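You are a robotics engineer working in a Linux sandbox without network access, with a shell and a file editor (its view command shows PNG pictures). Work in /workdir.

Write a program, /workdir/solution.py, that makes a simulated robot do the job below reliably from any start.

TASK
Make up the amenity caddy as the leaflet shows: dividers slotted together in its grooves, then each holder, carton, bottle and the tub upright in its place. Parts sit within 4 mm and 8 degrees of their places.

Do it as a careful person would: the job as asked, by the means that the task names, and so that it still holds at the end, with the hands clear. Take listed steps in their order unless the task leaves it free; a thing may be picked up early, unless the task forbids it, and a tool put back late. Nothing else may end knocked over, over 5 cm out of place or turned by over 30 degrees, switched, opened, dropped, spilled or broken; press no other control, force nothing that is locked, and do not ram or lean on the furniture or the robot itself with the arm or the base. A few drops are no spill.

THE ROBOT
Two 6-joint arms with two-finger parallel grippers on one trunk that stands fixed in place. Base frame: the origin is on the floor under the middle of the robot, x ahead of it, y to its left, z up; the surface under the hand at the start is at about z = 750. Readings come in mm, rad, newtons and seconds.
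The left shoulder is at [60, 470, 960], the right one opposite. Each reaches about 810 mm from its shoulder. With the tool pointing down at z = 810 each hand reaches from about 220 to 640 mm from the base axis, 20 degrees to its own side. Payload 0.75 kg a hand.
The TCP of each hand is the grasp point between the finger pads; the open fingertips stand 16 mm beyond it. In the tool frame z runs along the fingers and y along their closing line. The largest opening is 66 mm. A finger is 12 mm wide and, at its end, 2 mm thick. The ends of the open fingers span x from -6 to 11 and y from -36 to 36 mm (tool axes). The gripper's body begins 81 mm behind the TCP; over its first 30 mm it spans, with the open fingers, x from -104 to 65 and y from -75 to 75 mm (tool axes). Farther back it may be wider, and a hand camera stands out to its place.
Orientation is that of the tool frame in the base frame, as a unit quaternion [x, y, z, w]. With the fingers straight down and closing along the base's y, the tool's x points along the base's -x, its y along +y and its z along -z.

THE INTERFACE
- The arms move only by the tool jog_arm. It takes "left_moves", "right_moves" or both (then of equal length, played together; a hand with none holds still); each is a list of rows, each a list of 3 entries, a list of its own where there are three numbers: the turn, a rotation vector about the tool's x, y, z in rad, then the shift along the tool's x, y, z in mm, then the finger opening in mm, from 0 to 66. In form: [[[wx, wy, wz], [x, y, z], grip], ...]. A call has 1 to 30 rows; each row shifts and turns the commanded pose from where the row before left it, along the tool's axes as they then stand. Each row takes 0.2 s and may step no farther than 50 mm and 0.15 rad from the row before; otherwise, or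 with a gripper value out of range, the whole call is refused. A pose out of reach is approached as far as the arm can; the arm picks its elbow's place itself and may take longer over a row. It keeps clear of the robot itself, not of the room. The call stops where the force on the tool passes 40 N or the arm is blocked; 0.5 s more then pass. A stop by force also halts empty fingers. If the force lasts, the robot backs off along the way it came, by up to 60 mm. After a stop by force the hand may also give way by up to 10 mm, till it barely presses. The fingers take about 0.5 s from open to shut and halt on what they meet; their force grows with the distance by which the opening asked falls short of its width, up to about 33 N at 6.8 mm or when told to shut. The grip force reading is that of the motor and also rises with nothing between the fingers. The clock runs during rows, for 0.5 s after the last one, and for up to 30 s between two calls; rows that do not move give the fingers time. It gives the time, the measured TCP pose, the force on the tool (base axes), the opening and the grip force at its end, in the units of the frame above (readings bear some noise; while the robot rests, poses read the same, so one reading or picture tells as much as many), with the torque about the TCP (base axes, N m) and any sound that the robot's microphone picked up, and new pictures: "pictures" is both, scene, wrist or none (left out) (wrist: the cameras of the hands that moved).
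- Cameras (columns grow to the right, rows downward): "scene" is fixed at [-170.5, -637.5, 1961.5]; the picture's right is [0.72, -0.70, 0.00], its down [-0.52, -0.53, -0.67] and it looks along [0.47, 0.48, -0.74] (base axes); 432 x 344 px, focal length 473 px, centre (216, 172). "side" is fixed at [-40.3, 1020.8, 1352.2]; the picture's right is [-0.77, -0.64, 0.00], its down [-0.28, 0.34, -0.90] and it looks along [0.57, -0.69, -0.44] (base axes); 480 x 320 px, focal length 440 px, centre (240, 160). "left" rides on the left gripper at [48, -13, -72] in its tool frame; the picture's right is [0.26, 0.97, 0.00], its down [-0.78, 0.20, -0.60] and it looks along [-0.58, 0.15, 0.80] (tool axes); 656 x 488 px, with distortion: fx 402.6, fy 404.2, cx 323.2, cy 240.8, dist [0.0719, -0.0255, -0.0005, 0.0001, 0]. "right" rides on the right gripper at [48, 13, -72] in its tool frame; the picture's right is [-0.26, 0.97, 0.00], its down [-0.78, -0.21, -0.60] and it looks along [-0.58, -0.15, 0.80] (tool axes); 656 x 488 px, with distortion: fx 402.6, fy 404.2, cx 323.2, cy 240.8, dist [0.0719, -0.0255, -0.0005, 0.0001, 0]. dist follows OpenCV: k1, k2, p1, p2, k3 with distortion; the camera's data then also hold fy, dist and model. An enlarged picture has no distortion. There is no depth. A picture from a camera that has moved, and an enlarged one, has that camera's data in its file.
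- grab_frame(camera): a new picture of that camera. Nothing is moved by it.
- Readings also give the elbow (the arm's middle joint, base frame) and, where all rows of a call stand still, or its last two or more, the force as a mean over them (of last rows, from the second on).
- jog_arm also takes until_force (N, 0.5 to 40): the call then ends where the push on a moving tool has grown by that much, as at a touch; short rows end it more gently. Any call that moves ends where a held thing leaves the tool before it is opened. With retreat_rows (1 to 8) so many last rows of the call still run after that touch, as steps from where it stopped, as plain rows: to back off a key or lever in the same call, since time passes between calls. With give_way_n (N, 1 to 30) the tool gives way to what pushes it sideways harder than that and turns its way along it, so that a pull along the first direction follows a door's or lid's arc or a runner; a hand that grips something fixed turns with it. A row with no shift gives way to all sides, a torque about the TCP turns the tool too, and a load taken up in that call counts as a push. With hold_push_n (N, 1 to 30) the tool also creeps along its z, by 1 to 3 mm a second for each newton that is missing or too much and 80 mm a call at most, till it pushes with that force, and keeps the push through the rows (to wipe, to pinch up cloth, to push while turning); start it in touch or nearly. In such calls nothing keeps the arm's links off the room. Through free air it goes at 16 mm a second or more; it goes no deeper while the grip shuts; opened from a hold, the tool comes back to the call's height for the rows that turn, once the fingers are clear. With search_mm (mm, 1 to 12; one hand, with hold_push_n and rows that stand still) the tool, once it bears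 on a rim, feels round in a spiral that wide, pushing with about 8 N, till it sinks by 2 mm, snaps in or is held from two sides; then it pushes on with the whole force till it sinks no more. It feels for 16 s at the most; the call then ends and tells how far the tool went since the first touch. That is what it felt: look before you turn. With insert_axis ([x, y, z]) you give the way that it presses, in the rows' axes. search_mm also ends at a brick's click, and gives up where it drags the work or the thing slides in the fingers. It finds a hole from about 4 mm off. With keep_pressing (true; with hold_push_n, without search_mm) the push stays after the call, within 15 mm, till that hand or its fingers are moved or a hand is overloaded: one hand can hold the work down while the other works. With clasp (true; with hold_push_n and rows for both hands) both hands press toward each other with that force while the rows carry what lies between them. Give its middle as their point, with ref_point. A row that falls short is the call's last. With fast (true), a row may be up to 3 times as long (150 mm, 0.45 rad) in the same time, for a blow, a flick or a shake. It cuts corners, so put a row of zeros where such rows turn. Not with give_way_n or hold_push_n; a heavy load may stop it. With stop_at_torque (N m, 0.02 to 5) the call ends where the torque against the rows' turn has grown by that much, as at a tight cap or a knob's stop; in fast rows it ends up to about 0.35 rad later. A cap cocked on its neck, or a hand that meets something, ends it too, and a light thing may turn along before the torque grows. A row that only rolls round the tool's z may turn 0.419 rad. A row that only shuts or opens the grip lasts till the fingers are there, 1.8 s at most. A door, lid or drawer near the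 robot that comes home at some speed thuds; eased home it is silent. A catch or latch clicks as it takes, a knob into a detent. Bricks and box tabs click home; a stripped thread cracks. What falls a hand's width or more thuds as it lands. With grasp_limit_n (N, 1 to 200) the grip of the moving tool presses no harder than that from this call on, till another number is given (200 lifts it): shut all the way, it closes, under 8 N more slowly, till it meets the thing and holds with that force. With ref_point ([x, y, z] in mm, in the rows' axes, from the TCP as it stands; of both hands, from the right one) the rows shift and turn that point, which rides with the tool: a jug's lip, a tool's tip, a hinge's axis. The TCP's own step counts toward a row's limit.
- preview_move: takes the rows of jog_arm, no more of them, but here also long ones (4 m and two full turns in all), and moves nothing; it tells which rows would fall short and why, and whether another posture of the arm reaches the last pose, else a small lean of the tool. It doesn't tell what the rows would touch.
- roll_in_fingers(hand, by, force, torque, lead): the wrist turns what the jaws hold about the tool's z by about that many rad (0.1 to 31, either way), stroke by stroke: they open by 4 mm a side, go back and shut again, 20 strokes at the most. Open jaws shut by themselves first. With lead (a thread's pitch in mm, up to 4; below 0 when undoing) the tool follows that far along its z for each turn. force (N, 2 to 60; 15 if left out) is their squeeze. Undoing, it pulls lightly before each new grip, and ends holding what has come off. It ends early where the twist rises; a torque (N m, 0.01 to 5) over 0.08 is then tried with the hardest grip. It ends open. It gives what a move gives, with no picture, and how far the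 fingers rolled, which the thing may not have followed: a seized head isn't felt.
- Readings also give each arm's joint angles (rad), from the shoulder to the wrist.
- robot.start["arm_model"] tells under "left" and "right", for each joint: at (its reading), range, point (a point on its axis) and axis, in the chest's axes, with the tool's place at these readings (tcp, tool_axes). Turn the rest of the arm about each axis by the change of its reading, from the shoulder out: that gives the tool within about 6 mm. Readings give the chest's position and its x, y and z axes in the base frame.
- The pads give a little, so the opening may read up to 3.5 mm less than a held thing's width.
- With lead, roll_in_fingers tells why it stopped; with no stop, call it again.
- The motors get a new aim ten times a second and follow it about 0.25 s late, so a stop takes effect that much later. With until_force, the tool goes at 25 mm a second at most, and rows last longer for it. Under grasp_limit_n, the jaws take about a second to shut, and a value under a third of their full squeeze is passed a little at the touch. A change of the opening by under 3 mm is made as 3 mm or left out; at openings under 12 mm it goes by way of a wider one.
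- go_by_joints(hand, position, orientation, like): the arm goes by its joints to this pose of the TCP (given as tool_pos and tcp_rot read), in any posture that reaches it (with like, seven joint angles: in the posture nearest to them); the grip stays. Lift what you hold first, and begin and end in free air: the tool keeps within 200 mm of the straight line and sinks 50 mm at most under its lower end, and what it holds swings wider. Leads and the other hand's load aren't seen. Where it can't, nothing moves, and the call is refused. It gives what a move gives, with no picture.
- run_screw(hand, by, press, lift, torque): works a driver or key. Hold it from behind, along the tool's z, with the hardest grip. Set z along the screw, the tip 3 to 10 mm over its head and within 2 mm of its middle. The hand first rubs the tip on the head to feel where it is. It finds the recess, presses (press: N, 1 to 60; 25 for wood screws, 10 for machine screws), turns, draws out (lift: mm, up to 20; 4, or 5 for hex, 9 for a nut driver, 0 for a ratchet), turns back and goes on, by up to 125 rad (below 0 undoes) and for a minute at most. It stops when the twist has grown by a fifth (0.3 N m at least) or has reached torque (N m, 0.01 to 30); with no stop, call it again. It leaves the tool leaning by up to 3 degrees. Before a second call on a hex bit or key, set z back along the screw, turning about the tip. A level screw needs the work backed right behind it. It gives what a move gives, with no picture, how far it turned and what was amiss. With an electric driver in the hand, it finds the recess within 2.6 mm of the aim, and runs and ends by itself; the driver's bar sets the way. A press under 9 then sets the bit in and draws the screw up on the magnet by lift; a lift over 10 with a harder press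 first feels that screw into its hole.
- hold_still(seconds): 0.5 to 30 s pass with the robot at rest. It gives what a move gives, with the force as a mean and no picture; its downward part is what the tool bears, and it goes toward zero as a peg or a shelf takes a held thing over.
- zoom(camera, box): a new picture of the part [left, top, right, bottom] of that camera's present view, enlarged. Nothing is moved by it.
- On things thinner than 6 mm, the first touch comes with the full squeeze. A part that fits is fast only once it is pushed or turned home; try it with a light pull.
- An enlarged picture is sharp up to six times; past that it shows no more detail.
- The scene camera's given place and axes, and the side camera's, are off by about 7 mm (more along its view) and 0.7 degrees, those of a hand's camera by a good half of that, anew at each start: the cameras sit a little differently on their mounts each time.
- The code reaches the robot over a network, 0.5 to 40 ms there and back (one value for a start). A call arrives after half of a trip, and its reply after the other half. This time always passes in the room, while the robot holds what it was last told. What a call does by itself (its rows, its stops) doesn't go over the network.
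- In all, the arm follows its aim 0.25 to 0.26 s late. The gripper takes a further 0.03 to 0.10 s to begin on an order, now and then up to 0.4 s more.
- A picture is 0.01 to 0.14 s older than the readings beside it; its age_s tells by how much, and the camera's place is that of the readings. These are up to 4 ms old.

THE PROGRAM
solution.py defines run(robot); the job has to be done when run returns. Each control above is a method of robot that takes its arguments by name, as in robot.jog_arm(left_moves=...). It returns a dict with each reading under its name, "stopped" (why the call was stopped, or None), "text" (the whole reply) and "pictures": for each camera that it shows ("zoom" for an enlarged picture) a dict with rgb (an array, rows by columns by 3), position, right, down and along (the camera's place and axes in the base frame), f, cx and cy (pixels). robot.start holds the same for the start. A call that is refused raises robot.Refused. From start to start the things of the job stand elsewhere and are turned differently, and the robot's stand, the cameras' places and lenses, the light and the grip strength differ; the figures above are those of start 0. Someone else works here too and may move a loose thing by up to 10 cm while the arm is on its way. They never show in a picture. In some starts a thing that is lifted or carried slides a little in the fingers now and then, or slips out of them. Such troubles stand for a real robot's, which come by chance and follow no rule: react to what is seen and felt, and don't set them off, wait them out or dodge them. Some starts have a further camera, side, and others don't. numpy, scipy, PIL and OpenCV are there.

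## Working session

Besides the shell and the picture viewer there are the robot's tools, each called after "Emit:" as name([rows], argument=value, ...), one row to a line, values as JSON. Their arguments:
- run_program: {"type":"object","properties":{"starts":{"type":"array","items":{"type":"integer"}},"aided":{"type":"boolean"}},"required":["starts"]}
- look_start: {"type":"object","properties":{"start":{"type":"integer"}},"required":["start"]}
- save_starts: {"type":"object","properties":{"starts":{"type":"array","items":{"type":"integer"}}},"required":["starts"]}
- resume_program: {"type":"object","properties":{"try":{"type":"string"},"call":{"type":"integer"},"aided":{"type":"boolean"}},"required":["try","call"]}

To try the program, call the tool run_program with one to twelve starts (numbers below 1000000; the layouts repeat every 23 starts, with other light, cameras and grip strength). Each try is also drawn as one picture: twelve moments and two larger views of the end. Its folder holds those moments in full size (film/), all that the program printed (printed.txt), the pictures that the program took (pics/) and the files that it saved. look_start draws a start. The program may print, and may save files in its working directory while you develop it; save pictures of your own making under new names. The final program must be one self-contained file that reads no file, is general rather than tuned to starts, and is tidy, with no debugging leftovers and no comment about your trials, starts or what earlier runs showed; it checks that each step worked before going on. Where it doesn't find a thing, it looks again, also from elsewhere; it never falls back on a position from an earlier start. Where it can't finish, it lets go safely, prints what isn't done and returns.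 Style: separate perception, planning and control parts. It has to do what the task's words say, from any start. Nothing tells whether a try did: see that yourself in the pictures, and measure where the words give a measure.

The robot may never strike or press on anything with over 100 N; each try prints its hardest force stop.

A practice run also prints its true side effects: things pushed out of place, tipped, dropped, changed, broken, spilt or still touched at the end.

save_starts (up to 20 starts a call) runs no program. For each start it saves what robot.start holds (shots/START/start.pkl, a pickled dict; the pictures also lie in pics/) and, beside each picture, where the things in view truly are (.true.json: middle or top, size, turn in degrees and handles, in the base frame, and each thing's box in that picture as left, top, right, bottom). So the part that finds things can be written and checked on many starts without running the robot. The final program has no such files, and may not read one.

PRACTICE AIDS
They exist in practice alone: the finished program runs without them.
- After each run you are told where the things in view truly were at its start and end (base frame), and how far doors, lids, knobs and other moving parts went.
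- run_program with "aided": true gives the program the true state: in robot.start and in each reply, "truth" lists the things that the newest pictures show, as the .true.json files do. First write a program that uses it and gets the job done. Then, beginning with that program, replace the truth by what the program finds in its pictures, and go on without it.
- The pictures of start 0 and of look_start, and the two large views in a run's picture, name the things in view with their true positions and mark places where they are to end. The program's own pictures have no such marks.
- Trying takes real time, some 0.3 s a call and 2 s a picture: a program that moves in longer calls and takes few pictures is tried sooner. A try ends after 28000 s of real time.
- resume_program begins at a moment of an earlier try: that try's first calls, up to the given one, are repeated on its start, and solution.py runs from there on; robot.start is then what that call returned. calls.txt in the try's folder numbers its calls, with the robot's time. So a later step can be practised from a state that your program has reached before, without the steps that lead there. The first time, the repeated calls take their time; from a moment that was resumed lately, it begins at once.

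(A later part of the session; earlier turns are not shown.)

Emit:
run_program(starts=[200,1093,1030,1039,201,202,203,204,205,206,207,208])

```text
start 200: the program ran to its end; ended at 740 s after 533 calls; force stops 0; side effects: none; picture: runs/036_start200/film.png
truly, at the start (base frame, mm): amenity caddy middle [558.0, -14.0, 772.0], turned -95.0 degrees; long divider middle [513.0, 281.0, 772.0], turned -89.0 degrees; short divider middle [453.0, 349.0, 772.0], turned -89.0 degrees; short divider middle [454.0, 213.0, 772.0], turned -89.0 degrees; bottle holder middle [599.0, 358.0, 779.0], turned 4.0 degrees; bottle holder middle [594.0, 222.0, 779.0], turned -89.0 degrees; orange shampoo bottle middle [604.0, -342.0, 802.0], turned -92.0 degrees; white conditioner bottle middle [586.0, -228.0, 802.0], turned -68.0 degrees; green shower gel bottle middle [602.0, -400.0, 802.0], turned -92.0 degrees; pink lotion bottle middle [606.0, -284.0, 802.0], turned -92.0 degrees; blue dental kit carton middle [465.0, -364.0, 789.0], turned -92.0 degrees; yellow shower cap carton middle [468.0, -254.0, 789.0], turned -92.0 degrees; purple soap carton middle [537.0, -291.0, 786.0], turned 91.0 degrees; teal cotton pad tub middle [533.0, -366.0, 792.0], turned -92.0 degrees; toiletries tray middle [535.0, -311.0, 755.0], turned -92.0 degrees; fittings tray middle [531.0, 281.0, 759.0], turned -89.0 degrees
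truly, at the end (base frame, mm): amenity caddy middle [552.0, -18.0, 772.0], turned -88.0 degrees; long divider middle [542.0, -19.0, 777.0], turned -89.0 degrees; short divider middle [553.0, -77.0, 777.0], turned 2.0 degrees; short divider middle [551.0, 11.0, 777.0], turned 2.0 degrees; bottle holder middle [574.0, -33.0, 784.0], turned -89.0 degrees; bottle holder middle [570.0, 55.0, 784.0], turned -88.0 degrees; orange shampoo bottle middle [570.0, 75.0, 813.0], turned -28.0 degrees; white conditioner bottle middle [572.0, 37.0, 813.0], turned -19.0 degrees; green shower gel bottle middle [574.0, -12.0, 813.0], turned -28.0 degrees; pink lotion bottle middle [574.0, -52.0, 813.0], turned -45.0 degrees; blue dental kit carton middle [518.0, 55.0, 794.0], turned -88.0 degrees; yellow shower cap carton middle [523.0, -32.0, 794.0], turned -89.0 degrees; purple soap carton middle [525.0, -106.0, 791.0], turned 91.0 degrees; teal cotton pad tub middle [575.0, -104.0, 797.0], turned -32.0 degrees; fittings tray middle [533.0, 281.0, 759.0], turned -89.0 degrees; toiletries tray middle [535.0, -311.0, 755.0], turned -92.0 degrees
calls 533 pics 195 sim 740s real 2097s cpu 75s

start 1093: the program ran to its end; ended at 830 s after 583 calls; force stops 0; side effects: none; picture: runs/036_start1093/film.png
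truly, at the start (base frame, mm): amenity caddy middle [577.0, 83.0, 772.0], turned -97.0 degrees; long divider middle [517.0, 391.0, 772.0], turned -92.0 degrees; short divider middle [460.0, 461.0, 772.0], turned -92.0 degrees; short divider middle [455.0, 325.0, 772.0], turned -92.0 degrees; bottle holder middle [589.0, 442.0, 779.0], turned -104.0 degrees; bottle holder middle [595.0, 328.0, 779.0], turned -92.0 degrees; orange shampoo bottle middle [603.0, -233.0, 802.0], turned -91.0 degrees; white conditioner bottle middle [606.0, -117.0, 802.0], turned -91.0 degrees; green shower gel bottle middle [601.0, -291.0, 802.0], turned -91.0 degrees; pink lotion bottle middle [604.0, -175.0, 802.0], turned -91.0 degrees; blue dental kit carton middle [464.0, -255.0, 789.0], turned -91.0 degrees; yellow shower cap carton middle [467.0, -145.0, 789.0], turned -91.0 degrees; purple soap carton middle [552.0, -145.0, 786.0], turned 75.0 degrees; teal cotton pad tub middle [533.0, -285.0, 792.0], turned -28.0 degrees; toiletries tray middle [533.0, -202.0, 755.0], turned -91.0 degrees; fittings tray middle [535.0, 390.0, 759.0], turned -92.0 degrees
truly, at the end (base frame, mm): amenity caddy middle [552.0, 72.0, 772.0], turned -91.0 degrees; long divider middle [542.0, 72.0, 777.0], turned -91.0 degrees; short divider middle [550.0, 14.0, 777.0], turned -1.0 degrees; short divider middle [552.0, 102.0, 777.0], turned -1.0 degrees; bottle holder middle [573.0, 57.0, 784.0], turned 89.0 degrees; bottle holder middle [574.0, 145.0, 784.0], turned 89.0 degrees; orange shampoo bottle middle [574.0, 165.0, 813.0], turned -33.0 degrees; white conditioner bottle middle [575.0, 126.0, 813.0], turned 12.0 degrees; green shower gel bottle middle [573.0, 77.0, 813.0], turned -47.0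 degrees; pink lotion bottle middle [572.0, 37.0, 813.0], turned -33.0 degrees; blue dental kit carton middle [523.0, 146.0, 794.0], turned -91.0 degrees; yellow shower cap carton middle [523.0, 58.0, 794.0], turned -92.0 degrees; purple soap carton middle [520.0, -14.0, 791.0], turned 88.0 degrees; teal cotton pad tub middle [570.0, -15.0, 797.0], turned 14.0 degrees; fittings tray middle [533.0, 390.0, 759.0], turned -93.0 degrees; toiletries tray middle [533.0, -202.0, 755.0], turned -91.0 degrees
calls 583 pics 200 sim 830s real 2155s cpu 71s

start 1030: the program ran to its end; ended at 777 s after 542 calls; force stops 0; side effects: none; picture: runs/036_start1030/film.png
truly, at the start (base frame, mm): amenity caddy middle [531.0, -69.0, 772.0], turned -85.0 degrees; long divider middle [462.0, 240.0, 772.0], turned -90.0 degrees; short divider middle [402.0, 308.0, 772.0], turned -90.0 degrees; short divider middle [402.0, 172.0, 772.0], turned -90.0 degrees; bottle holder middle [542.0, 300.0, 779.0], turned -90.0 degrees; bottle holder middle [542.0, 180.0, 779.0], turned -90.0 degrees; orange shampoo bottle middle [550.0, -374.0, 802.0], turned -90.0 degrees; white conditioner bottle middle [489.0, -335.0, 802.0], turned -127.0 degrees; green shower gel bottle middle [550.0, -432.0, 802.0], turned -90.0 degrees; pink lotion bottle middle [550.0, -316.0, 802.0], turned -90.0 degrees; blue dental kit carton middle [412.0, -400.0, 789.0], turned -90.0 degrees; yellow shower cap carton middle [412.0, -290.0, 789.0], turned -90.0 degrees; purple soap carton middle [494.0, -262.0, 786.0], turned 111.0 degrees; teal cotton pad tub middle [480.0, -400.0, 792.0], turned -90.0 degrees; toiletries tray middle [480.0, -345.0, 755.0], turned -90.0 degrees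; fittings tray middle [480.0, 240.0, 759.0], turned -90.0 degrees
truly, at the end (base frame, mm): amenity caddy middle [518.0, -58.0, 772.0], turned -88.0 degrees; long divider middle [508.0, -59.0, 777.0], turned -88.0 degrees; short divider middle [516.0, -29.0, 777.0], turned 2.0 degrees; short divider middle [520.0, -116.0, 777.0], turned 2.0 degrees; bottle holder middle [539.0, -72.0, 784.0], turned -87.0 degrees; bottle holder middle [534.0, 15.0, 784.0], turned 91.0 degrees; orange shampoo bottle middle [534.0, 35.0, 813.0], turned 2.0 degrees; white conditioner bottle middle [536.0, -3.0, 813.0], turned -98.0 degrees; green shower gel bottle middle [539.0, -52.0, 813.0], turned -27.0 degrees; pink lotion bottle middle [541.0, -91.0, 813.0], turned -44.0 degrees; blue dental kit carton middle [486.0, 13.0, 794.0], turned -87.0 degrees; yellow shower cap carton middle [489.0, -73.0, 794.0], turned -88.0 degrees; purple soap carton middle [493.0, -148.0, 791.0], turned 92.0 degrees; teal cotton pad tub middle [543.0, -144.0, 797.0], turned -59.0 degrees; toiletries tray middle [480.0, -345.0, 755.0], turned -90.0 degrees; fittings tray middle [479.0, 240.0, 759.0], turned -90.0 degrees
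calls 542 pics 193 sim 777s real 2040s cpu 70s

start 1039: the program ran to its end; ended at 763 s after 531 calls; force stops 0; side effects: none; picture: runs/036_start1039/film.png
truly, at the start (base frame, mm): amenity caddy middle [533.0, 143.0, 772.0], turned -93.0 degrees; long divider middle [464.0, 435.0, 772.0], turned -90.0 degrees; short divider middle [404.0, 503.0, 772.0], turned -90.0 degrees; short divider middle [403.0, 367.0, 772.0], turned -90.0 degrees; bottle holder middle [546.0, 510.0, 779.0], turned -18.0 degrees; bottle holder middle [525.0, 394.0, 779.0], turned -100.0 degrees; orange shampoo bottle middle [550.0, -174.0, 802.0], turned -90.0 degrees; white conditioner bottle middle [550.0, -58.0, 802.0], turned -90.0 degrees; green shower gel bottle middle [550.0, -232.0, 802.0], turned -90.0 degrees; pink lotion bottle middle [550.0, -116.0, 802.0], turned -90.0 degrees; blue dental kit carton middle [412.0, -200.0, 789.0], turned -90.0 degrees; yellow shower cap carton middle [412.0, -90.0, 789.0], turned -90.0 degrees; purple soap carton middle [487.0, -65.0, 786.0], turned -139.0 degrees; teal cotton pad tub middle [472.0, -151.0, 792.0], turned -11.0 degrees; toiletries tray middle [480.0, -145.0, 755.0], turned -90.0 degrees; fittings tray middle [482.0, 435.0, 759.0], turned -91.0 degrees
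truly, at the end (base frame, mm): amenity caddy middle [528.0, 139.0, 772.0], turned -90.0 degrees; long divider middle [518.0, 139.0, 777.0], turned -90.0 degrees; short divider middle [528.0, 80.0, 777.0], turned 0.0 degrees; short divider middle [528.0, 168.0, 777.0], turned 0.0 degrees; bottle holder middle [548.0, 126.0, 784.0], turned -90.0 degrees; bottle holder middle [548.0, 211.0, 784.0], turned 91.0 degrees; orange shampoo bottle middle [547.0, 232.0, 813.0], turned -30.0 degrees; white conditioner bottle middle [548.0, 193.0, 813.0], turned 15.0 degrees; green shower gel bottle middle [548.0, 146.0, 813.0], turned -59.0 degrees; pink lotion bottle middle [549.0, 107.0, 813.0], turned -59.0 degrees; blue dental kit carton middle [498.0, 213.0, 794.0], turned -89.0 degrees; yellow shower cap carton middle [498.0, 126.0, 794.0], turned -90.0 degrees; purple soap carton middle [497.0, 51.0, 791.0], turned -90.0 degrees; teal cotton pad tub middle [549.0, 50.0, 797.0], turned 32.0 degrees; folded teal t-shirt middle [505.0, -448.0, 781.0], turned -89.0 degrees; fittings tray middle [483.0, 434.0, 759.0], turned -91.0 degrees
calls 531 pics 193 sim 763s real 1998s cpu 80s

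start 201: the program ran to its end; ended at 874 s after 620 calls; force stops 0; side effects: none; picture: runs/036_start201/film.png
truly, at the start (base frame, mm): amenity caddy middle [573.0, 98.0, 772.0], turned -97.0 degrees; long divider middle [512.0, 390.0, 772.0], turned -90.0 degrees; short divider middle [452.0, 458.0, 772.0], turned -90.0 degrees; short divider middle [452.0, 322.0, 772.0], turned -90.0 degrees; bottle holder middle [582.0, 477.0, 779.0], turned -32.0 degrees; bottle holder middle [573.0, 310.0, 779.0], turned 83.0 degrees; orange shampoo bottle middle [607.0, -219.0, 802.0], turned -90.0 degrees; white conditioner bottle middle [607.0, -103.0, 802.0], turned -90.0 degrees; green shower gel bottle middle [607.0, -277.0, 802.0], turned -90.0 degrees; pink lotion bottle middle [607.0, -161.0, 802.0], turned -90.0 degrees; blue dental kit carton middle [469.0, -246.0, 789.0], turned -90.0 degrees; yellow shower cap carton middle [469.0, -136.0, 789.0], turned -90.0 degrees; purple soap carton middle [537.0, -130.0, 786.0], turned -90.0 degrees; teal cotton pad tub middle [538.0, -228.0, 792.0], turned -151.0 degrees; toiletries tray middle [537.0, -190.0, 755.0], turned -90.0 degrees; fittings tray middle [530.0, 390.0, 759.0], turned -90.0 degrees
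truly, at the end (base frame, mm): amenity caddy middle [562.0, 92.0, 772.0], turned -92.0 degrees; long divider middle [552.0, 92.0, 777.0], turned -92.0 degrees; short divider middle [560.0, 34.0, 777.0], turned -2.0 degrees; short divider middle [563.0, 122.0, 777.0], turned -2.0 degrees; bottle holder middle [583.0, 77.0, 784.0], turned -92.0 degrees; bottle holder middle [586.0, 166.0, 784.0], turned -92.0 degrees; orange shampoo bottle middle [587.0, 187.0, 813.0], turned -31.0 degrees; white conditioner bottle middle [584.0, 146.0, 813.0], turned -1.0 degrees; green shower gel bottle middle [584.0, 97.0, 813.0], turned -46.0 degrees; pink lotion bottle middle [582.0, 58.0, 813.0], turned -17.0 degrees; blue dental kit carton middle [535.0, 168.0, 794.0], turned -92.0 degrees; yellow shower cap carton middle [531.0, 80.0, 794.0], turned -93.0 degrees; purple soap carton middle [530.0, 6.0, 791.0], turned -93.0 degrees; teal cotton pad tub middle [578.0, 4.0, 797.0], turned -123.0 degrees; fittings tray middle [530.0, 390.0, 759.0], turned -90.0 degrees; toiletries tray middle [537.0, -190.0, 755.0], turned -90.0 degrees
calls 620 pics 224 sim 874s real 2472s cpu 89s

start 202: the program ran to its end; ended at 783 s after 470 calls; force stops 0; side effects: none; picture: runs/036_start202/film.png
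truly, at the start (base frame, mm): amenity caddy middle [531.0, -69.0, 772.0], turned -85.0 degrees; long divider middle [462.0, 240.0, 772.0], turned -90.0 degrees; short divider middle [402.0, 308.0, 772.0], turned -90.0 degrees; short divider middle [402.0, 172.0, 772.0], turned -90.0 degrees; bottle holder middle [542.0, 300.0, 779.0], turned -90.0 degrees; bottle holder middle [542.0, 180.0, 779.0], turned -90.0 degrees; orange shampoo bottle middle [550.0, -374.0, 802.0], turned -90.0 degrees; white conditioner bottle middle [489.0, -335.0, 802.0], turned -127.0 degrees; green shower gel bottle middle [550.0, -432.0, 802.0], turned -90.0 degrees; pink lotion bottle middle [550.0, -316.0, 802.0], turned -90.0 degrees; blue dental kit carton middle [412.0, -400.0, 789.0], turned -90.0 degrees; yellow shower cap carton middle [412.0, -290.0, 789.0], turned -90.0 degrees; purple soap carton middle [494.0, -262.0, 786.0], turned 111.0 degrees; teal cotton pad tub middle [480.0, -400.0, 792.0], turned -90.0 degrees; fittings tray middle [480.0, 240.0, 759.0], turned -90.0 degrees; toiletries tray middle [480.0, -345.0, 755.0], turned -90.0 degrees
truly, at the end (base frame, mm): amenity caddy middle [283.0, -157.0, 772.0], turned -92.0 degrees; long divider middle [274.0, -157.0, 777.0], turned -92.0 degrees; short divider middle [401.0, 308.0, 772.0], turned -90.0 degrees; short divider middle [401.0, 172.0, 772.0], turned -90.0 degrees; bottle holder middle [541.0, 300.0, 779.0], turned -90.0 degrees; bottle holder middle [541.0, 180.0, 779.0], turned -90.0 degrees; orange shampoo bottle middle [550.0, -374.0, 802.0], turned -90.0 degrees; white conditioner bottle middle [489.0, -335.0, 802.0], turned -127.0 degrees; green shower gel bottle middle [550.0, -432.0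, 802.0], turned -90.0 degrees; pink lotion bottle middle [550.0, -316.0, 802.0], turned -90.0 degrees; blue dental kit carton middle [412.0, -400.0, 789.0], turned -90.0 degrees; yellow shower cap carton middle [412.0, -290.0, 789.0], turned -90.0 degrees; purple soap carton middle [494.0, -262.0, 786.0], turned 111.0 degrees; teal cotton pad tub middle [480.0, -400.0, 792.0], turned -90.0 degrees; toiletries tray middle [480.0, -345.0, 755.0], turned -90.0 degrees; fittings tray middle [479.0, 240.0, 759.0], turned -90.0 degrees
Not done: could not pick up the first short divider. Parts not in their places: first short divider, second short divider, first holder, second holder, tub, soap, shower cap, dental kit, shampoo, conditioner, shower gel, lotion
calls 470 pics 177 sim 783s real 2046s cpu 116s

start 203: the program ran to its end; ended at 580 s after 391 calls; force stops 0; side effects: none; picture: runs/036_start203/film.png
truly, at the start (base frame, mm): amenity caddy middle [558.0, 147.0, 772.0], turned -97.0 degrees; long divider middle [512.0, 440.0, 772.0], turned -90.0 degrees; short divider middle [452.0, 508.0, 772.0], turned -90.0 degrees; short divider middle [452.0, 372.0, 772.0], turned -90.0 degrees; bottle holder middle [579.0, 487.0, 779.0], turned 132.0 degrees; bottle holder middle [564.0, 347.0, 779.0], turned -93.0 degrees; orange shampoo bottle middle [600.0, -174.0, 802.0], turned -90.0 degrees; white conditioner bottle middle [600.0, -58.0, 802.0], turned -90.0 degrees; green shower gel bottle middle [600.0, -232.0, 802.0], turned -90.0 degrees; pink lotion bottle middle [539.0, -138.0, 802.0], turned 8.0 degrees; blue dental kit carton middle [462.0, -200.0, 789.0], turned -90.0 degrees; yellow shower cap carton middle [462.0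, -90.0, 789.0], turned -90.0 degrees; purple soap carton middle [527.0, -55.0, 786.0], turned 50.0 degrees; teal cotton pad tub middle [530.0, -200.0, 792.0], turned -90.0 degrees; fittings tray middle [530.0, 440.0, 759.0], turned -90.0 degrees; toiletries tray middle [530.0, -145.0, 755.0], turned -90.0 degrees
truly, at the end (base frame, mm): amenity caddy middle [292.0, 12.0, 772.0], turned -94.0 degrees; long divider middle [282.0, 13.0, 777.0], turned -94.0 degrees; short divider middle [287.0, -46.0, 777.0], turned -3.0 degrees; short divider middle [294.0, 42.0, 777.0], turned -4.0 degrees; bottle holder middle [580.0, 487.0, 779.0], turned 132.0 degrees; bottle holder middle [564.0, 347.0, 779.0], turned -93.0 degrees; orange shampoo bottle middle [600.0, -174.0, 802.0], turned -90.0 degrees; white conditioner bottle middle [600.0, -58.0, 802.0], turned -90.0 degrees; green shower gel bottle middle [600.0, -232.0, 802.0], turned -90.0 degrees; pink lotion bottle middle [539.0, -138.0, 802.0], turned 8.0 degrees; blue dental kit carton middle [462.0, -200.0, 789.0], turned -90.0 degrees; yellow shower cap carton middle [462.0, -90.0, 789.0], turned -90.0 degrees; purple soap carton middle [527.0, -55.0, 786.0], turned 50.0 degrees; teal cotton pad tub middle [530.0, -200.0, 792.0], turned -90.0 degrees; folded teal t-shirt middle [555.0, -448.0, 781.0], turned -89.0 degrees; fittings tray middle [531.0, 440.0, 759.0], turned -90.0 degrees
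Not done: could not pick up the first holder. Parts not in their places: first holder, second holder, tub, soap, shower cap, dental kit, shampoo, conditioner, shower gel, lotion
calls 391 pics 145 sim 580s real 1578s cpu 63s

start 204: the program ran to its end; ended at 778 s after 551 calls; force stops 0; side effects: none; picture: runs/036_start204/film.png
truly, at the start (base frame, mm): amenity caddy middle [493.0, 91.0, 772.0], turned -94.0 degrees; long divider middle [468.0, 397.0, 772.0], turned -91.0 degrees; short divider middle [410.0, 466.0, 772.0], turned -91.0 degrees; short divider middle [407.0, 330.0, 772.0], turned -91.0 degrees; bottle holder middle [556.0, 472.0, 779.0], turned -122.0 degrees; bottle holder middle [532.0, 353.0, 779.0], turned -137.0 degrees; orange shampoo bottle middle [550.0, -224.0, 802.0], turned -90.0 degrees; white conditioner bottle middle [550.0, -108.0, 802.0], turned -90.0 degrees; green shower gel bottle middle [550.0, -282.0, 802.0], turned -90.0 degrees; pink lotion bottle middle [550.0, -166.0, 802.0], turned -90.0 degrees; blue dental kit carton middle [412.0, -250.0, 789.0], turned -90.0 degrees; yellow shower cap carton middle [412.0, -140.0, 789.0], turned -90.0 degrees; purple soap carton middle [488.0, -170.0, 786.0], turned 76.0 degrees; teal cotton pad tub middle [480.0, -250.0, 792.0], turned -90.0 degrees; toiletries tray middle [480.0, -195.0, 755.0], turned -90.0 degrees; fittings tray middle [486.0, 396.0, 759.0], turned -92.0 degrees
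truly, at the end (base frame, mm): amenity caddy middle [485.0, 88.0, 772.0], turned -91.0 degrees; long divider middle [475.0, 88.0, 777.0], turned -91.0 degrees; short divider middle [484.0, 30.0, 777.0], turned -1.0 degrees; short divider middle [485.0, 118.0, 777.0], turned -1.0 degrees; bottle holder middle [506.0, 73.0, 784.0], turned 90.0 degrees; bottle holder middle [506.0, 160.0, 784.0], turned 90.0 degrees; orange shampoo bottle middle [505.0, 180.0, 813.0], turned -32.0 degrees; white conditioner bottle middle [505.0, 142.0, 813.0], turned -1.0 degrees; green shower gel bottle middle [506.0, 94.0, 813.0], turned -54.0 degrees; pink lotion bottle middle [506.0, 54.0, 813.0], turned -61.0 degrees; blue dental kit carton middle [457.0, 162.0, 794.0], turned -90.0 degrees; yellow shower cap carton middle [456.0, 76.0, 794.0], turned -91.0 degrees; purple soap carton middle [454.0, 0.0, 791.0], turned 89.0 degrees; teal cotton pad tub middle [505.0, -1.0, 797.0], turned -47.0 degrees; fittings tray middle [486.0, 396.0, 759.0], turned -91.0 degrees; toiletries tray middle [480.0, -195.0, 755.0], turned -90.0 degrees
calls 551 pics 193 sim 778s real 2026s cpu 69s

start 205: the program ran to its end; ended at 786 s after 549 calls; force stops 0; side effects: none; picture: runs/036_start205/film.png
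truly, at the start (base frame, mm): amenity caddy middle [500.0, 44.0, 772.0], turned -100.0 degrees; long divider middle [462.0, 340.0, 772.0], turned -90.0 degrees; short divider middle [402.0, 408.0, 772.0], turned -90.0 degrees; short divider middle [402.0, 272.0, 772.0], turned -90.0 degrees; bottle holder middle [525.0, 390.0, 779.0], turned 64.0 degrees; bottle holder middle [542.0, 280.0, 779.0], turned -90.0 degrees; orange shampoo bottle middle [558.0, -289.0, 802.0], turned -88.0 degrees; white conditioner bottle middle [555.0, -173.0, 802.0], turned -88.0 degrees; green shower gel bottle middle [560.0, -347.0, 802.0], turned -88.0 degrees; pink lotion bottle middle [557.0, -231.0, 802.0], turned -88.0 degrees; blue dental kit carton middle [421.0, -319.0, 789.0], turned -88.0 degrees; yellow shower cap carton middle [418.0, -209.0, 789.0], turned -88.0 degrees; purple soap carton middle [486.0, -202.0, 786.0], turned -88.0 degrees; teal cotton pad tub middle [494.0, -283.0, 792.0], turned 63.0 degrees; toiletries tray middle [487.0, -262.0, 755.0], turned -88.0 degrees
truly, at the end (base frame, mm): amenity caddy middle [486.0, 36.0, 772.0], turned -92.0 degrees; long divider middle [476.0, 36.0, 777.0], turned -92.0 degrees; short divider middle [487.0, 65.0, 777.0], turned -2.0 degrees; short divider middle [484.0, -23.0, 777.0], turned -2.0 degrees; bottle holder middle [507.0, 19.0, 784.0], turned -92.0 degrees; bottle holder middle [509.0, 107.0, 784.0], turned -92.0 degrees; orange shampoo bottle middle [509.0, 127.0, 813.0], turned -29.0 degrees; white conditioner bottle middle [509.0, 87.0, 813.0], turned 0.0 degrees; green shower gel bottle middle [507.0, 38.0, 813.0], turned -45.0 degrees; pink lotion bottle middle [506.0, -1.0, 813.0], turned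 -49.0 degrees; blue dental kit carton middle [460.0, 111.0, 794.0], turned -91.0 degrees; yellow shower cap carton middle [457.0, 22.0, 794.0], turned -92.0 degrees; purple soap carton middle [453.0, -51.0, 791.0], turned -93.0 degrees; teal cotton pad tub middle [504.0, -54.0, 797.0], turned 89.0 degrees; fittings tray middle [480.0, 340.0, 759.0], turned -90.0 degrees; toiletries tray middle [487.0, -262.0, 755.0], turned -88.0 degrees
calls 549 pics 194 sim 786s real 2208s cpu 72s

start 206: the program ran to its end; ended at 799 s after 568 calls; force stops 0; side effects: none; picture: runs/036_start206/film.png
truly, at the start (base frame, mm): amenity caddy middle [533.0, 35.0, 772.0], turned -96.0 degrees; long divider middle [462.0, 340.0, 772.0], turned -90.0 degrees; short divider middle [402.0, 408.0, 772.0], turned -90.0 degrees; short divider middle [402.0, 272.0, 772.0], turned -90.0 degrees; bottle holder middle [523.0, 411.0, 779.0], turned -179.0 degrees; bottle holder middle [542.0, 280.0, 779.0], turned -90.0 degrees; orange shampoo bottle middle [550.0, -274.0, 802.0], turned -90.0 degrees; white conditioner bottle middle [550.0, -158.0, 802.0], turned -90.0 degrees; green shower gel bottle middle [550.0, -332.0, 802.0], turned -90.0 degrees; pink lotion bottle middle [550.0, -216.0, 802.0], turned -90.0 degrees; blue dental kit carton middle [412.0, -300.0, 789.0], turned -90.0 degrees; yellow shower cap carton middle [412.0, -190.0, 789.0], turned -90.0 degrees; purple soap carton middle [480.0, -185.0, 786.0], turned -90.0 degrees; teal cotton pad tub middle [480.0, -300.0, 792.0], turned -90.0 degrees; fittings tray middle [480.0, 340.0, 759.0], turned -90.0 degrees; toiletries tray middle [480.0, -245.0, 755.0], turned -90.0 degrees
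truly, at the end (base frame, mm): amenity caddy middle [518.0, 40.0, 772.0], turned -91.0 degrees; long divider middle [508.0, 40.0, 777.0], turned -91.0 degrees; short divider middle [519.0, 69.0, 777.0], turned -1.0 degrees; short divider middle [517.0, -18.0, 777.0], turned -1.0 degrees; bottle holder middle [537.0, 25.0, 784.0], turned 89.0 degrees; bottle holder middle [540.0, 113.0, 784.0], turned -90.0 degrees; orange shampoo bottle middle [541.0, 131.0, 813.0], turned 15.0 degrees; white conditioner bottle middle [541.0, 93.0, 813.0], turned 14.0 degrees; green shower gel bottle middle [538.0, 44.0, 813.0], turned -47.0 degrees; pink lotion bottle middle [537.0, 7.0, 813.0], turned -48.0 degrees; blue dental kit carton middle [489.0, 114.0, 794.0], turned -91.0 degrees; yellow shower cap carton middle [490.0, 27.0, 794.0], turned -91.0 degrees; purple soap carton middle [486.0, -49.0, 791.0], turned -92.0 degrees; teal cotton pad tub middle [536.0, -51.0, 797.0], turned -48.0 degrees; fittings tray middle [478.0, 340.0, 759.0], turned -90.0 degrees; toiletries tray middle [480.0, -245.0, 755.0], turned -90.0 degrees
calls 568 pics 201 sim 799s real 2071s cpu 80s

start 207: the program ran to its end; ended at 712 s after 512 calls; force stops 0; side effects: none; picture: runs/036_start207/film.png
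truly, at the start (base frame, mm): amenity caddy middle [527.0, -12.0, 772.0], turned -96.0 degrees; long divider middle [462.0, 290.0, 772.0], turned -90.0 degrees; short divider middle [402.0, 358.0, 772.0], turned -90.0 degrees; short divider middle [402.0, 222.0, 772.0], turned -90.0 degrees; bottle holder middle [542.0, 350.0, 779.0], turned -90.0 degrees; bottle holder middle [526.0, 237.0, 779.0], turned 66.0 degrees; orange shampoo bottle middle [558.0, -323.0, 802.0], turned -89.0 degrees; white conditioner bottle middle [555.0, -208.0, 802.0], turned -89.0 degrees; green shower gel bottle middle [559.0, -381.0, 802.0], turned -89.0 degrees; pink lotion bottle middle [556.0, -266.0, 802.0], turned -89.0 degrees; blue dental kit carton middle [420.0, -353.0, 789.0], turned -89.0 degrees; yellow shower cap carton middle [417.0, -243.0, 789.0], turned -89.0 degrees; purple soap carton middle [485.0, -236.0, 786.0], turned -89.0 degrees; teal cotton pad tub middle [493.0, -323.0, 792.0], turned 68.0 degrees; toiletries tray middle [487.0, -296.0, 755.0], turned -89.0 degrees; fittings tray middle [480.0, 290.0, 759.0], turned -90.0 degrees
truly, at the end (base frame, mm): amenity caddy middle [508.0, -4.0, 772.0], turned -88.0 degrees; long divider middle [498.0, -5.0, 777.0], turned -88.0 degrees; short divider middle [507.0, 25.0, 777.0], turned 2.0 degrees; short divider middle [510.0, -62.0, 777.0], turned 2.0 degrees; bottle holder middle [530.0, -18.0, 784.0], turned -88.0 degrees; bottle holder middle [526.0, 70.0, 784.0], turned -87.0 degrees; orange shampoo bottle middle [525.0, 90.0, 813.0], turned -26.0 degrees; white conditioner bottle middle [528.0, 51.0, 813.0], turned -26.0 degrees; green shower gel bottle middle [529.0, 2.0, 813.0], turned -42.0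 degrees; pink lotion bottle middle [529.0, -37.0, 813.0], turned -45.0 degrees; blue dental kit carton middle [476.0, 67.0, 794.0], turned -87.0 degrees; yellow shower cap carton middle [479.0, -18.0, 794.0], turned -88.0 degrees; purple soap carton middle [481.0, -93.0, 791.0], turned -89.0 degrees; teal cotton pad tub middle [531.0, -93.0, 797.0], turned 112.0 degrees; toiletries tray middle [487.0, -296.0, 755.0], turned -89.0 degrees; fittings tray middle [480.0, 290.0, 759.0], turned -90.0 degrees
calls 512 pics 191 sim 712s real 1903s cpu 75s

start 208: the program ran to its end; ended at 818 s after 576 calls; force stops 0; side effects: none; picture: runs/036_start208/film.png
truly, at the start (base frame, mm): amenity caddy middle [524.0, 47.0, 772.0], turned -98.0 degrees; long divider middle [462.0, 340.0, 772.0], turned -90.0 degrees; short divider middle [402.0, 408.0, 772.0], turned -90.0 degrees; short divider middle [402.0, 272.0, 772.0], turned -90.0 degrees; bottle holder middle [542.0, 400.0, 779.0], turned -90.0 degrees; bottle holder middle [563.0, 256.0, 779.0], turned -87.0 degrees; orange shampoo bottle middle [487.0, -240.0, 802.0], turned -53.0 degrees; white conditioner bottle middle [550.0, -158.0, 802.0], turned -90.0 degrees; green shower gel bottle middle [547.0, -302.0, 802.0], turned -66.0 degrees; pink lotion bottle middle [550.0, -216.0, 802.0], turned -90.0 degrees; blue dental kit carton middle [412.0, -300.0, 789.0], turned -90.0 degrees; yellow shower cap carton middle [412.0, -190.0, 789.0], turned -90.0 degrees; purple soap carton middle [472.0, -167.0, 786.0], turned -66.0 degrees; teal cotton pad tub middle [480.0, -300.0, 792.0], turned -90.0 degrees; toiletries tray middle [480.0, -245.0, 755.0], turned -90.0 degrees;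 fittings tray middle [480.0, 340.0, 759.0], turned -90.0 degrees
truly, at the end (base frame, mm): amenity caddy middle [516.0, 42.0, 772.0], turned -91.0 degrees; long divider middle [506.0, 42.0, 777.0], turned -91.0 degrees; short divider middle [516.0, 71.0, 777.0], turned -1.0 degrees; short divider middle [514.0, -16.0, 777.0], turned -1.0 degrees; bottle holder middle [537.0, 28.0, 784.0], turned -91.0 degrees; bottle holder middle [535.0, 114.0, 784.0], turned 89.0 degrees; orange shampoo bottle middle [536.0, 133.0, 813.0], turned 21.0 degrees; white conditioner bottle middle [536.0, 93.0, 813.0], turned -45.0 degrees; green shower gel bottle middle [538.0, 48.0, 813.0], turned -23.0 degrees; pink lotion bottle middle [537.0, 10.0, 813.0], turned -61.0 degrees; blue dental kit carton middle [488.0, 115.0, 794.0], turned -92.0 degrees; yellow shower cap carton middle [487.0, 26.0, 794.0], turned -91.0 degrees; purple soap carton middle [486.0, -44.0, 791.0], turned -91.0 degrees; teal cotton pad tub middle [536.0, -46.0, 797.0], turned -75.0 degrees; fittings tray middle [479.0, 340.0, 759.0], turned -90.0 degrees; toiletries tray middle [480.0, -245.0, 755.0], turned -90.0 degrees
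calls 576 pics 206 sim 818s real 2318s cpu 80s
```

```bash
cd /workdir; python3 dev/sum.py 036; echo; grep -v ' mv ' runs/036_start202/log.txt | cut -c1-170 | sed -n '28,120p'
```

```text
200 surv@0i6 draw@14i1 lodi@30 fishdi@70 seshdi@110e3s2 fiho@172 seho@203 tub@235 soap@268 shca@301 deki@332 shamp@363 condi@397e2 shge@436 lotio@468i4 push@511 740s
201 surv@0i7 draw@16h2i2 lodi@51 fishdi@92e2 seshdi@137e9!sin!low!sin fiho@253 seho@287 tub@321 soap@353 shca@383 deki@413 shamp@449 condi@482 shge@513 lotio@548i4 push@594 874s
202 surv@0i7 draw@16h8i8 lodi@68h5i10e38!ent!ent!ent fishdi@454i7 783s
203 surv@0i7 draw@16h3i3<los lodi@57e2 fishdi@106h2i1 seshdi@154h2e10s17!sin!low!sin fiho@375i7 580s
204 surv@0i6 draw@14h2i2 lodi@46s1 fishdi@94 seshdi@134s1 fiho@180 seho@213 tub@249 soap@282 shca@312 deki@344 shamp@379 condi@415 shge@449 lotio@482i4 push@525 778s
205 surv@0i6 draw@14h2i2 lodi@47 fishdi@90 seshdi@131s1 fiho@176 seho@208 tub@242 soap@274 shca@304h2i1 deki@341 shamp@375 condi@408 shge@442 lotio@475i4ST push@519 786s
206 surv@0i6 draw@14h3i3 lodi@61 fishdi@102s1 seshdi@146e2s1 fiho@196 seho@230 tub@264 soap@296 shca@327 deki@357 shamp@388 condi@423s1 shge@461 lotio@494i4 push@539 799s
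207 surv@0i9 draw@20i1 lodi@36 fishdi@76 seshdi@116s2 fiho@165 seho@195 tub@228 soap@262 shca@292 deki@322 shamp@354 condi@387 shge@419 lotio@451i4 push@496 712s
208 surv@0i6 draw@14h3i3<los lodi@53 fishdi@95e3 seshdi@146e2s3 fiho@207 seho@241 tub@275 soap@308 shca@340 deki@371e2 shamp@409 condi@440 shge@472 lotio@504i4 push@547 818s
1030 surv@0i7 draw@16h2i2 lodi@48 fishdi@87 seshdi@128 fiho@167 seho@199 tub@231 soap@265h2i1<los shca@302 deki@335 shamp@370 condi@405 shge@439 lotio@472i4 push@515 777s
1039 surv@0i10<los<los<los draw@22h2i2 lodi@60 fishdi@99 seshdi@138 fiho@177 seho@210 tub@243 soap@274 shca@301 deki@332 shamp@365 condi@396 shge@431 lotio@462i4 push@505 763s
1093 surv@0i6 draw@14h3i3 lodi@64s1 fishdi@110e2 seshdi@157s2 fiho@208 seho@242 tub@275 soap@307 shca@341 deki@371 shamp@405 condi@441 shge@478 lotio@512i4 push@557 830s

[10 26s] ## inspect [ 492.3 -327.5] 450 ['tub', 'dental kit', 'shower cap', 'soap', 'shampoo', 'conditioner', 'shower gel', 'lotion', 'toiletries tray']
[12 33s] look r right+89/63~5 caddy+91/139~12 totr+92/179~2 deki+90/61 shca+93/90 soap+98/64 shamp+86/64 condi+95/61 lotio+93/50
[12 33s] search tub True [ 488.8 -395.4  755. ] 0 t0 
[12 33s] search shge True [ 558.8 -425.4  755. ] -0 t0 
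[12 33s] ## inspect [ 523.8 -410.4] 450 ['tub', 'dental kit', 'shower cap', 'soap', 'shampoo', 'conditioner', 'shower gel', 'lotion', 'toiletries tray']
[14 37s] look r right?46/63 totr+95/104~3 tub+85/78 deki+98/80 soap+98/70 shamp+96/56 condi+97/57 shge+90/53 lotio+94/60
[14 37s] ## inspect [530.4 -63.9] 410 ['caddy'] ['right']
[16 40s] look r right+85/63 caddy+96/427~5 fitr+100/91 seshdi+89/15 fiho? soap+99/74 lotio+97/34
[16 40s] ## draw_caddy_near
[16 40s] ## take_hold caddy
[18 44s] look r right+79/63 caddy+86/302~3 fitr+100/109 lodi+95/107 fishdi+90/41 seshdi+93/49 fiho+99/116 seho+95/72
[20 46s] look r caddy+79/284 fitr? seshdi? fiho+98/16
[26 53s]  grip r 0 -> 9.9 33.3
[30 62s]  grip r 32 -> 31.8 0.1
[31 64s] ## inspect [299.2 -69.7] 330 ['right']
[33 67s] look r right+98/63 caddy+97/406~4 fitr+99/193~5 lodi+69/160 fishdi+83/76 seshdi+87/77 fiho+89/127
[33 67s] ## take_hold caddy
[35 70s] look r caddy!25/244 seshdi+88/36~2
[35 70s] #FAILED take_hold
[36 73s] ## inspect [298.5 -73.1] 330 ['right']
[38 75s] look r caddy?43/371 fitr+100/187~4 lodi+74/160 fishdi+82/76 seshdi+87/77 fiho+89/127
[38 75s] ## take_hold caddy
[40 79s] look r caddy!25/245 seshdi+86/47~2
[40 79s] #FAILED take_hold
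[41 82s] ## inspect [298.6 -73. ] 330 ['right']
[43 84s] look r caddy?43/370 fitr+99/186~3 lodi+75/160 fishdi+78/76 seshdi+85/77 fiho+89/127
[43 84s] ## take_hold caddy
[45 88s] look r caddy!25/243 seshdi+86/43
[45 88s] #FAILED take_hold
[46 90s] ## inspect [298.6 -72.9] 330 ['right']
[48 93s] look r caddy?43/369 fitr+99/188~3 lodi+75/160 fishdi+81/76 seshdi+85/77 fiho+89/127
[48 93s] ## take_hold caddy
[50 96s] look r caddy!26/244 seshdi+87/51~2
[50 96s] #FAILED take_hold
[51 99s] ## inspect [298.7 -72.8] 330 ['right']
[53 102s] look r caddy?42/371 fitr+100/191~3 lodi+77/160 fishdi+81/76 seshdi+84/77 fiho+90/127
[53 102s] ## take_hold caddy
[55 105s] look r caddy!26/248 seshdi+87/51
[55 105s] #FAILED take_hold
[56 108s] ## inspect [298.7 -72.8] 330 ['right']
[58 110s] look r caddy?41/385 fitr+99/190~3 lodi+77/160 fishdi+81/76 seshdi+84/77 fiho+88/127
[58 110s] ## take_hold caddy
[60 114s] look r caddy!26/246 seshdi+84/49
[60 114s] #FAILED take_hold
[61 116s] ## inspect [298.8 -72.7] 330 ['right']
[63 119s] look r caddy?42/373 fitr+100/185~3 lodi+78/160 fishdi+73/76 seshdi+82/77 fiho+89/127
[63 119s] ## take_hold caddy
[65 122s] look r caddy!25/242 seshdi+83/49~2
[65 122s] #FAILED take_hold
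[66 124s] ## inspect [298.8 -72.7] 330 ['right']
[68 127s] look r caddy?41/379 fitr+100/190~3 lodi+78/160 fishdi+75/76 seshdi+84/77 fiho+90/127
[68 127s] ## fill
[68 127s] ## install long divider
[68 127s] ## fetch long divider
[68 127s] ## take_hold long divider
[70 132s] look l left+90/61 lodi+90/140~5 caddy?53/90 fitr+96/66~5 seshdi+87/66~6 fiho+97/61~6 shca+83/45~12 soap+91/48~3 lotio+85/53
[72 134s] look l lodi+78/179~2 caddy? fitr+100/31 seshdi+75/22 fiho+94/31 shca? soap+86/50 condi? lotio+97/35
[78 141s]  grip l 0 -> 2.7 33.0
[79 142s] ## approach
[79 142s] ## plan
[82 152s] look r caddy?41/204 lodi+95/129~7 fishdi? seshdi?
[83 152s] look l caddy+87/171~19 lodi+64/61~3 totr+99/34~5 tub? deki? shca? soap? shamp? condi? shge? lotio?
[83 152s]   rel lodi caddy+lodi [ 7.8 22.7 68.9] tilt [1.5 0.1] yaw 0.66 sd [0.31, 1.02, 0.98] h 68.6..69.2
[85 156s] look r caddy?42/166 lodi+96/119 fishdi? seshdi?
[86 156s] look l caddy+65/160 lodi+62/60 totr? tub? deki? shca? soap? shamp? condi? shge? lotio?
[86 156s]   rel lodi caddy+lodi [-0.4  1.6 39.8] tilt [ 0.5 -0.4] yaw 0.12 sd [0.18, 0.91, 0.84] h 38.9..40.8
[86 156s] ## enter
[89 164s]  stir l 1.2 miss [ 1.4 -2.6  4.4] F [ 3.2 -5.9 -1.6]
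[90 164s] look r caddy?49/169 lodi+95/121 fishdi? seshdi?
[91 164s] look l caddy+64/157 lodi+61/61 totr? tub? deki? shca? soap? shamp? condi? shge? lotio?
[91 164s]   rel lodi caddy+lodi [ 2.9  1.7 32.2] tilt [0.2 0. ] yaw -0.04 sd [0.15, 0.86, 0.75] h 32.1..32.3
[95 172s]  stir l 1.5 miss [ 0.7 -0.3  3.5] F [  7.1 -11.5  -1.4]
[96 172s] look r caddy?47/178 lodi+95/120 fishdi? seshdi?
[97 172s] look l caddy+63/155 lodi+58/61 totr? tub? deki? shca? soap? shamp? condi? shge? lotio?
[97 172s]   rel lodi caddy+lodi [-0.1  0.7 31.6] tilt [0.3 1.2] yaw 0.04 sd [0.14, 0.87, 0.7] h 29.1..34.1
[101 182s]  stir l 1.8 miss [ 1.2 -0.8  3. ] F [  6.6 -12.8  -1.6]
[102 182s] look r caddy?49/187 lodi+97/119 fishdi? seshdi?
[103 182s] look l caddy+64/159 lodi+58/61 totr? tub? deki? shca? soap? shamp? condi? shge? lotio?
[103 182s]   rel lodi caddy+lodi [-0.1  1.2 30.8] tilt [0.  2.5] yaw 0.22 sd [0.14, 0.88, 0.64] h 25.6..36.0
[106 190s]  stir l 2.1 miss [ 0.9 -0.3  3.3] F [  6.4 -11.   -2. ]
[107 190s] look r caddy?47/177 lodi+95/117 fishdi? seshdi?
[108 190s] look l caddy+68/167 lodi+59/62 totr? tub? deki? shca? soap? shamp? condi? shge? lotio?
[108 190s]   rel lodi caddy+lodi [-0.3  1.2 31.6] tilt [0.4 1.4] yaw 0.06 sd [0.14, 0.85, 0.58] h 28.7..34.4
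[111 199s]  stir l 2.4 miss [ 1.2 -0.9  3.1] F [  6.1 -12.4  -1.5]
[112 199s] look r caddy?47/183 lodi+96/116 fishdi? seshdi?
[113 199s] look l caddy+69/172 lodi+57/63 totr? tub? deki? shca? soap? shamp? condi? shge? lotio?
[113 199s]   rel lodi caddy+lodi [ 0.3  1.2 31.4] tilt [0.3 1.9] yaw 0.24 sd [0.14, 0.81, 0.56] h 27.4..35.3
[116 207s]  stir l 2.4 miss [ 1.  -1.1  3.6] F [  6.4 -10.8  -2.6]
[117 207s] look r caddy?47/183 lodi+96/113 fishdi? seshdi?
[118 207s] look l caddy+72/183 lodi+58/65 totr?100/13 tub? deki? shca? soap? shamp? condi? shge? lotio?
[118 207s]   rel lodi caddy+lodi [ 0.5  1.2 31.5] tilt [0.3 1.9] yaw 0.26 sd [0.14, 0.79, 0.52] h 27.6..35.4
[119 209s] #FAILED enter
[120 210s] ## approach
```

```bash
cd /workdir && python3 dev/rep.py 036_start202 33 35 38 82 83 90
```

```text
(no output)
```

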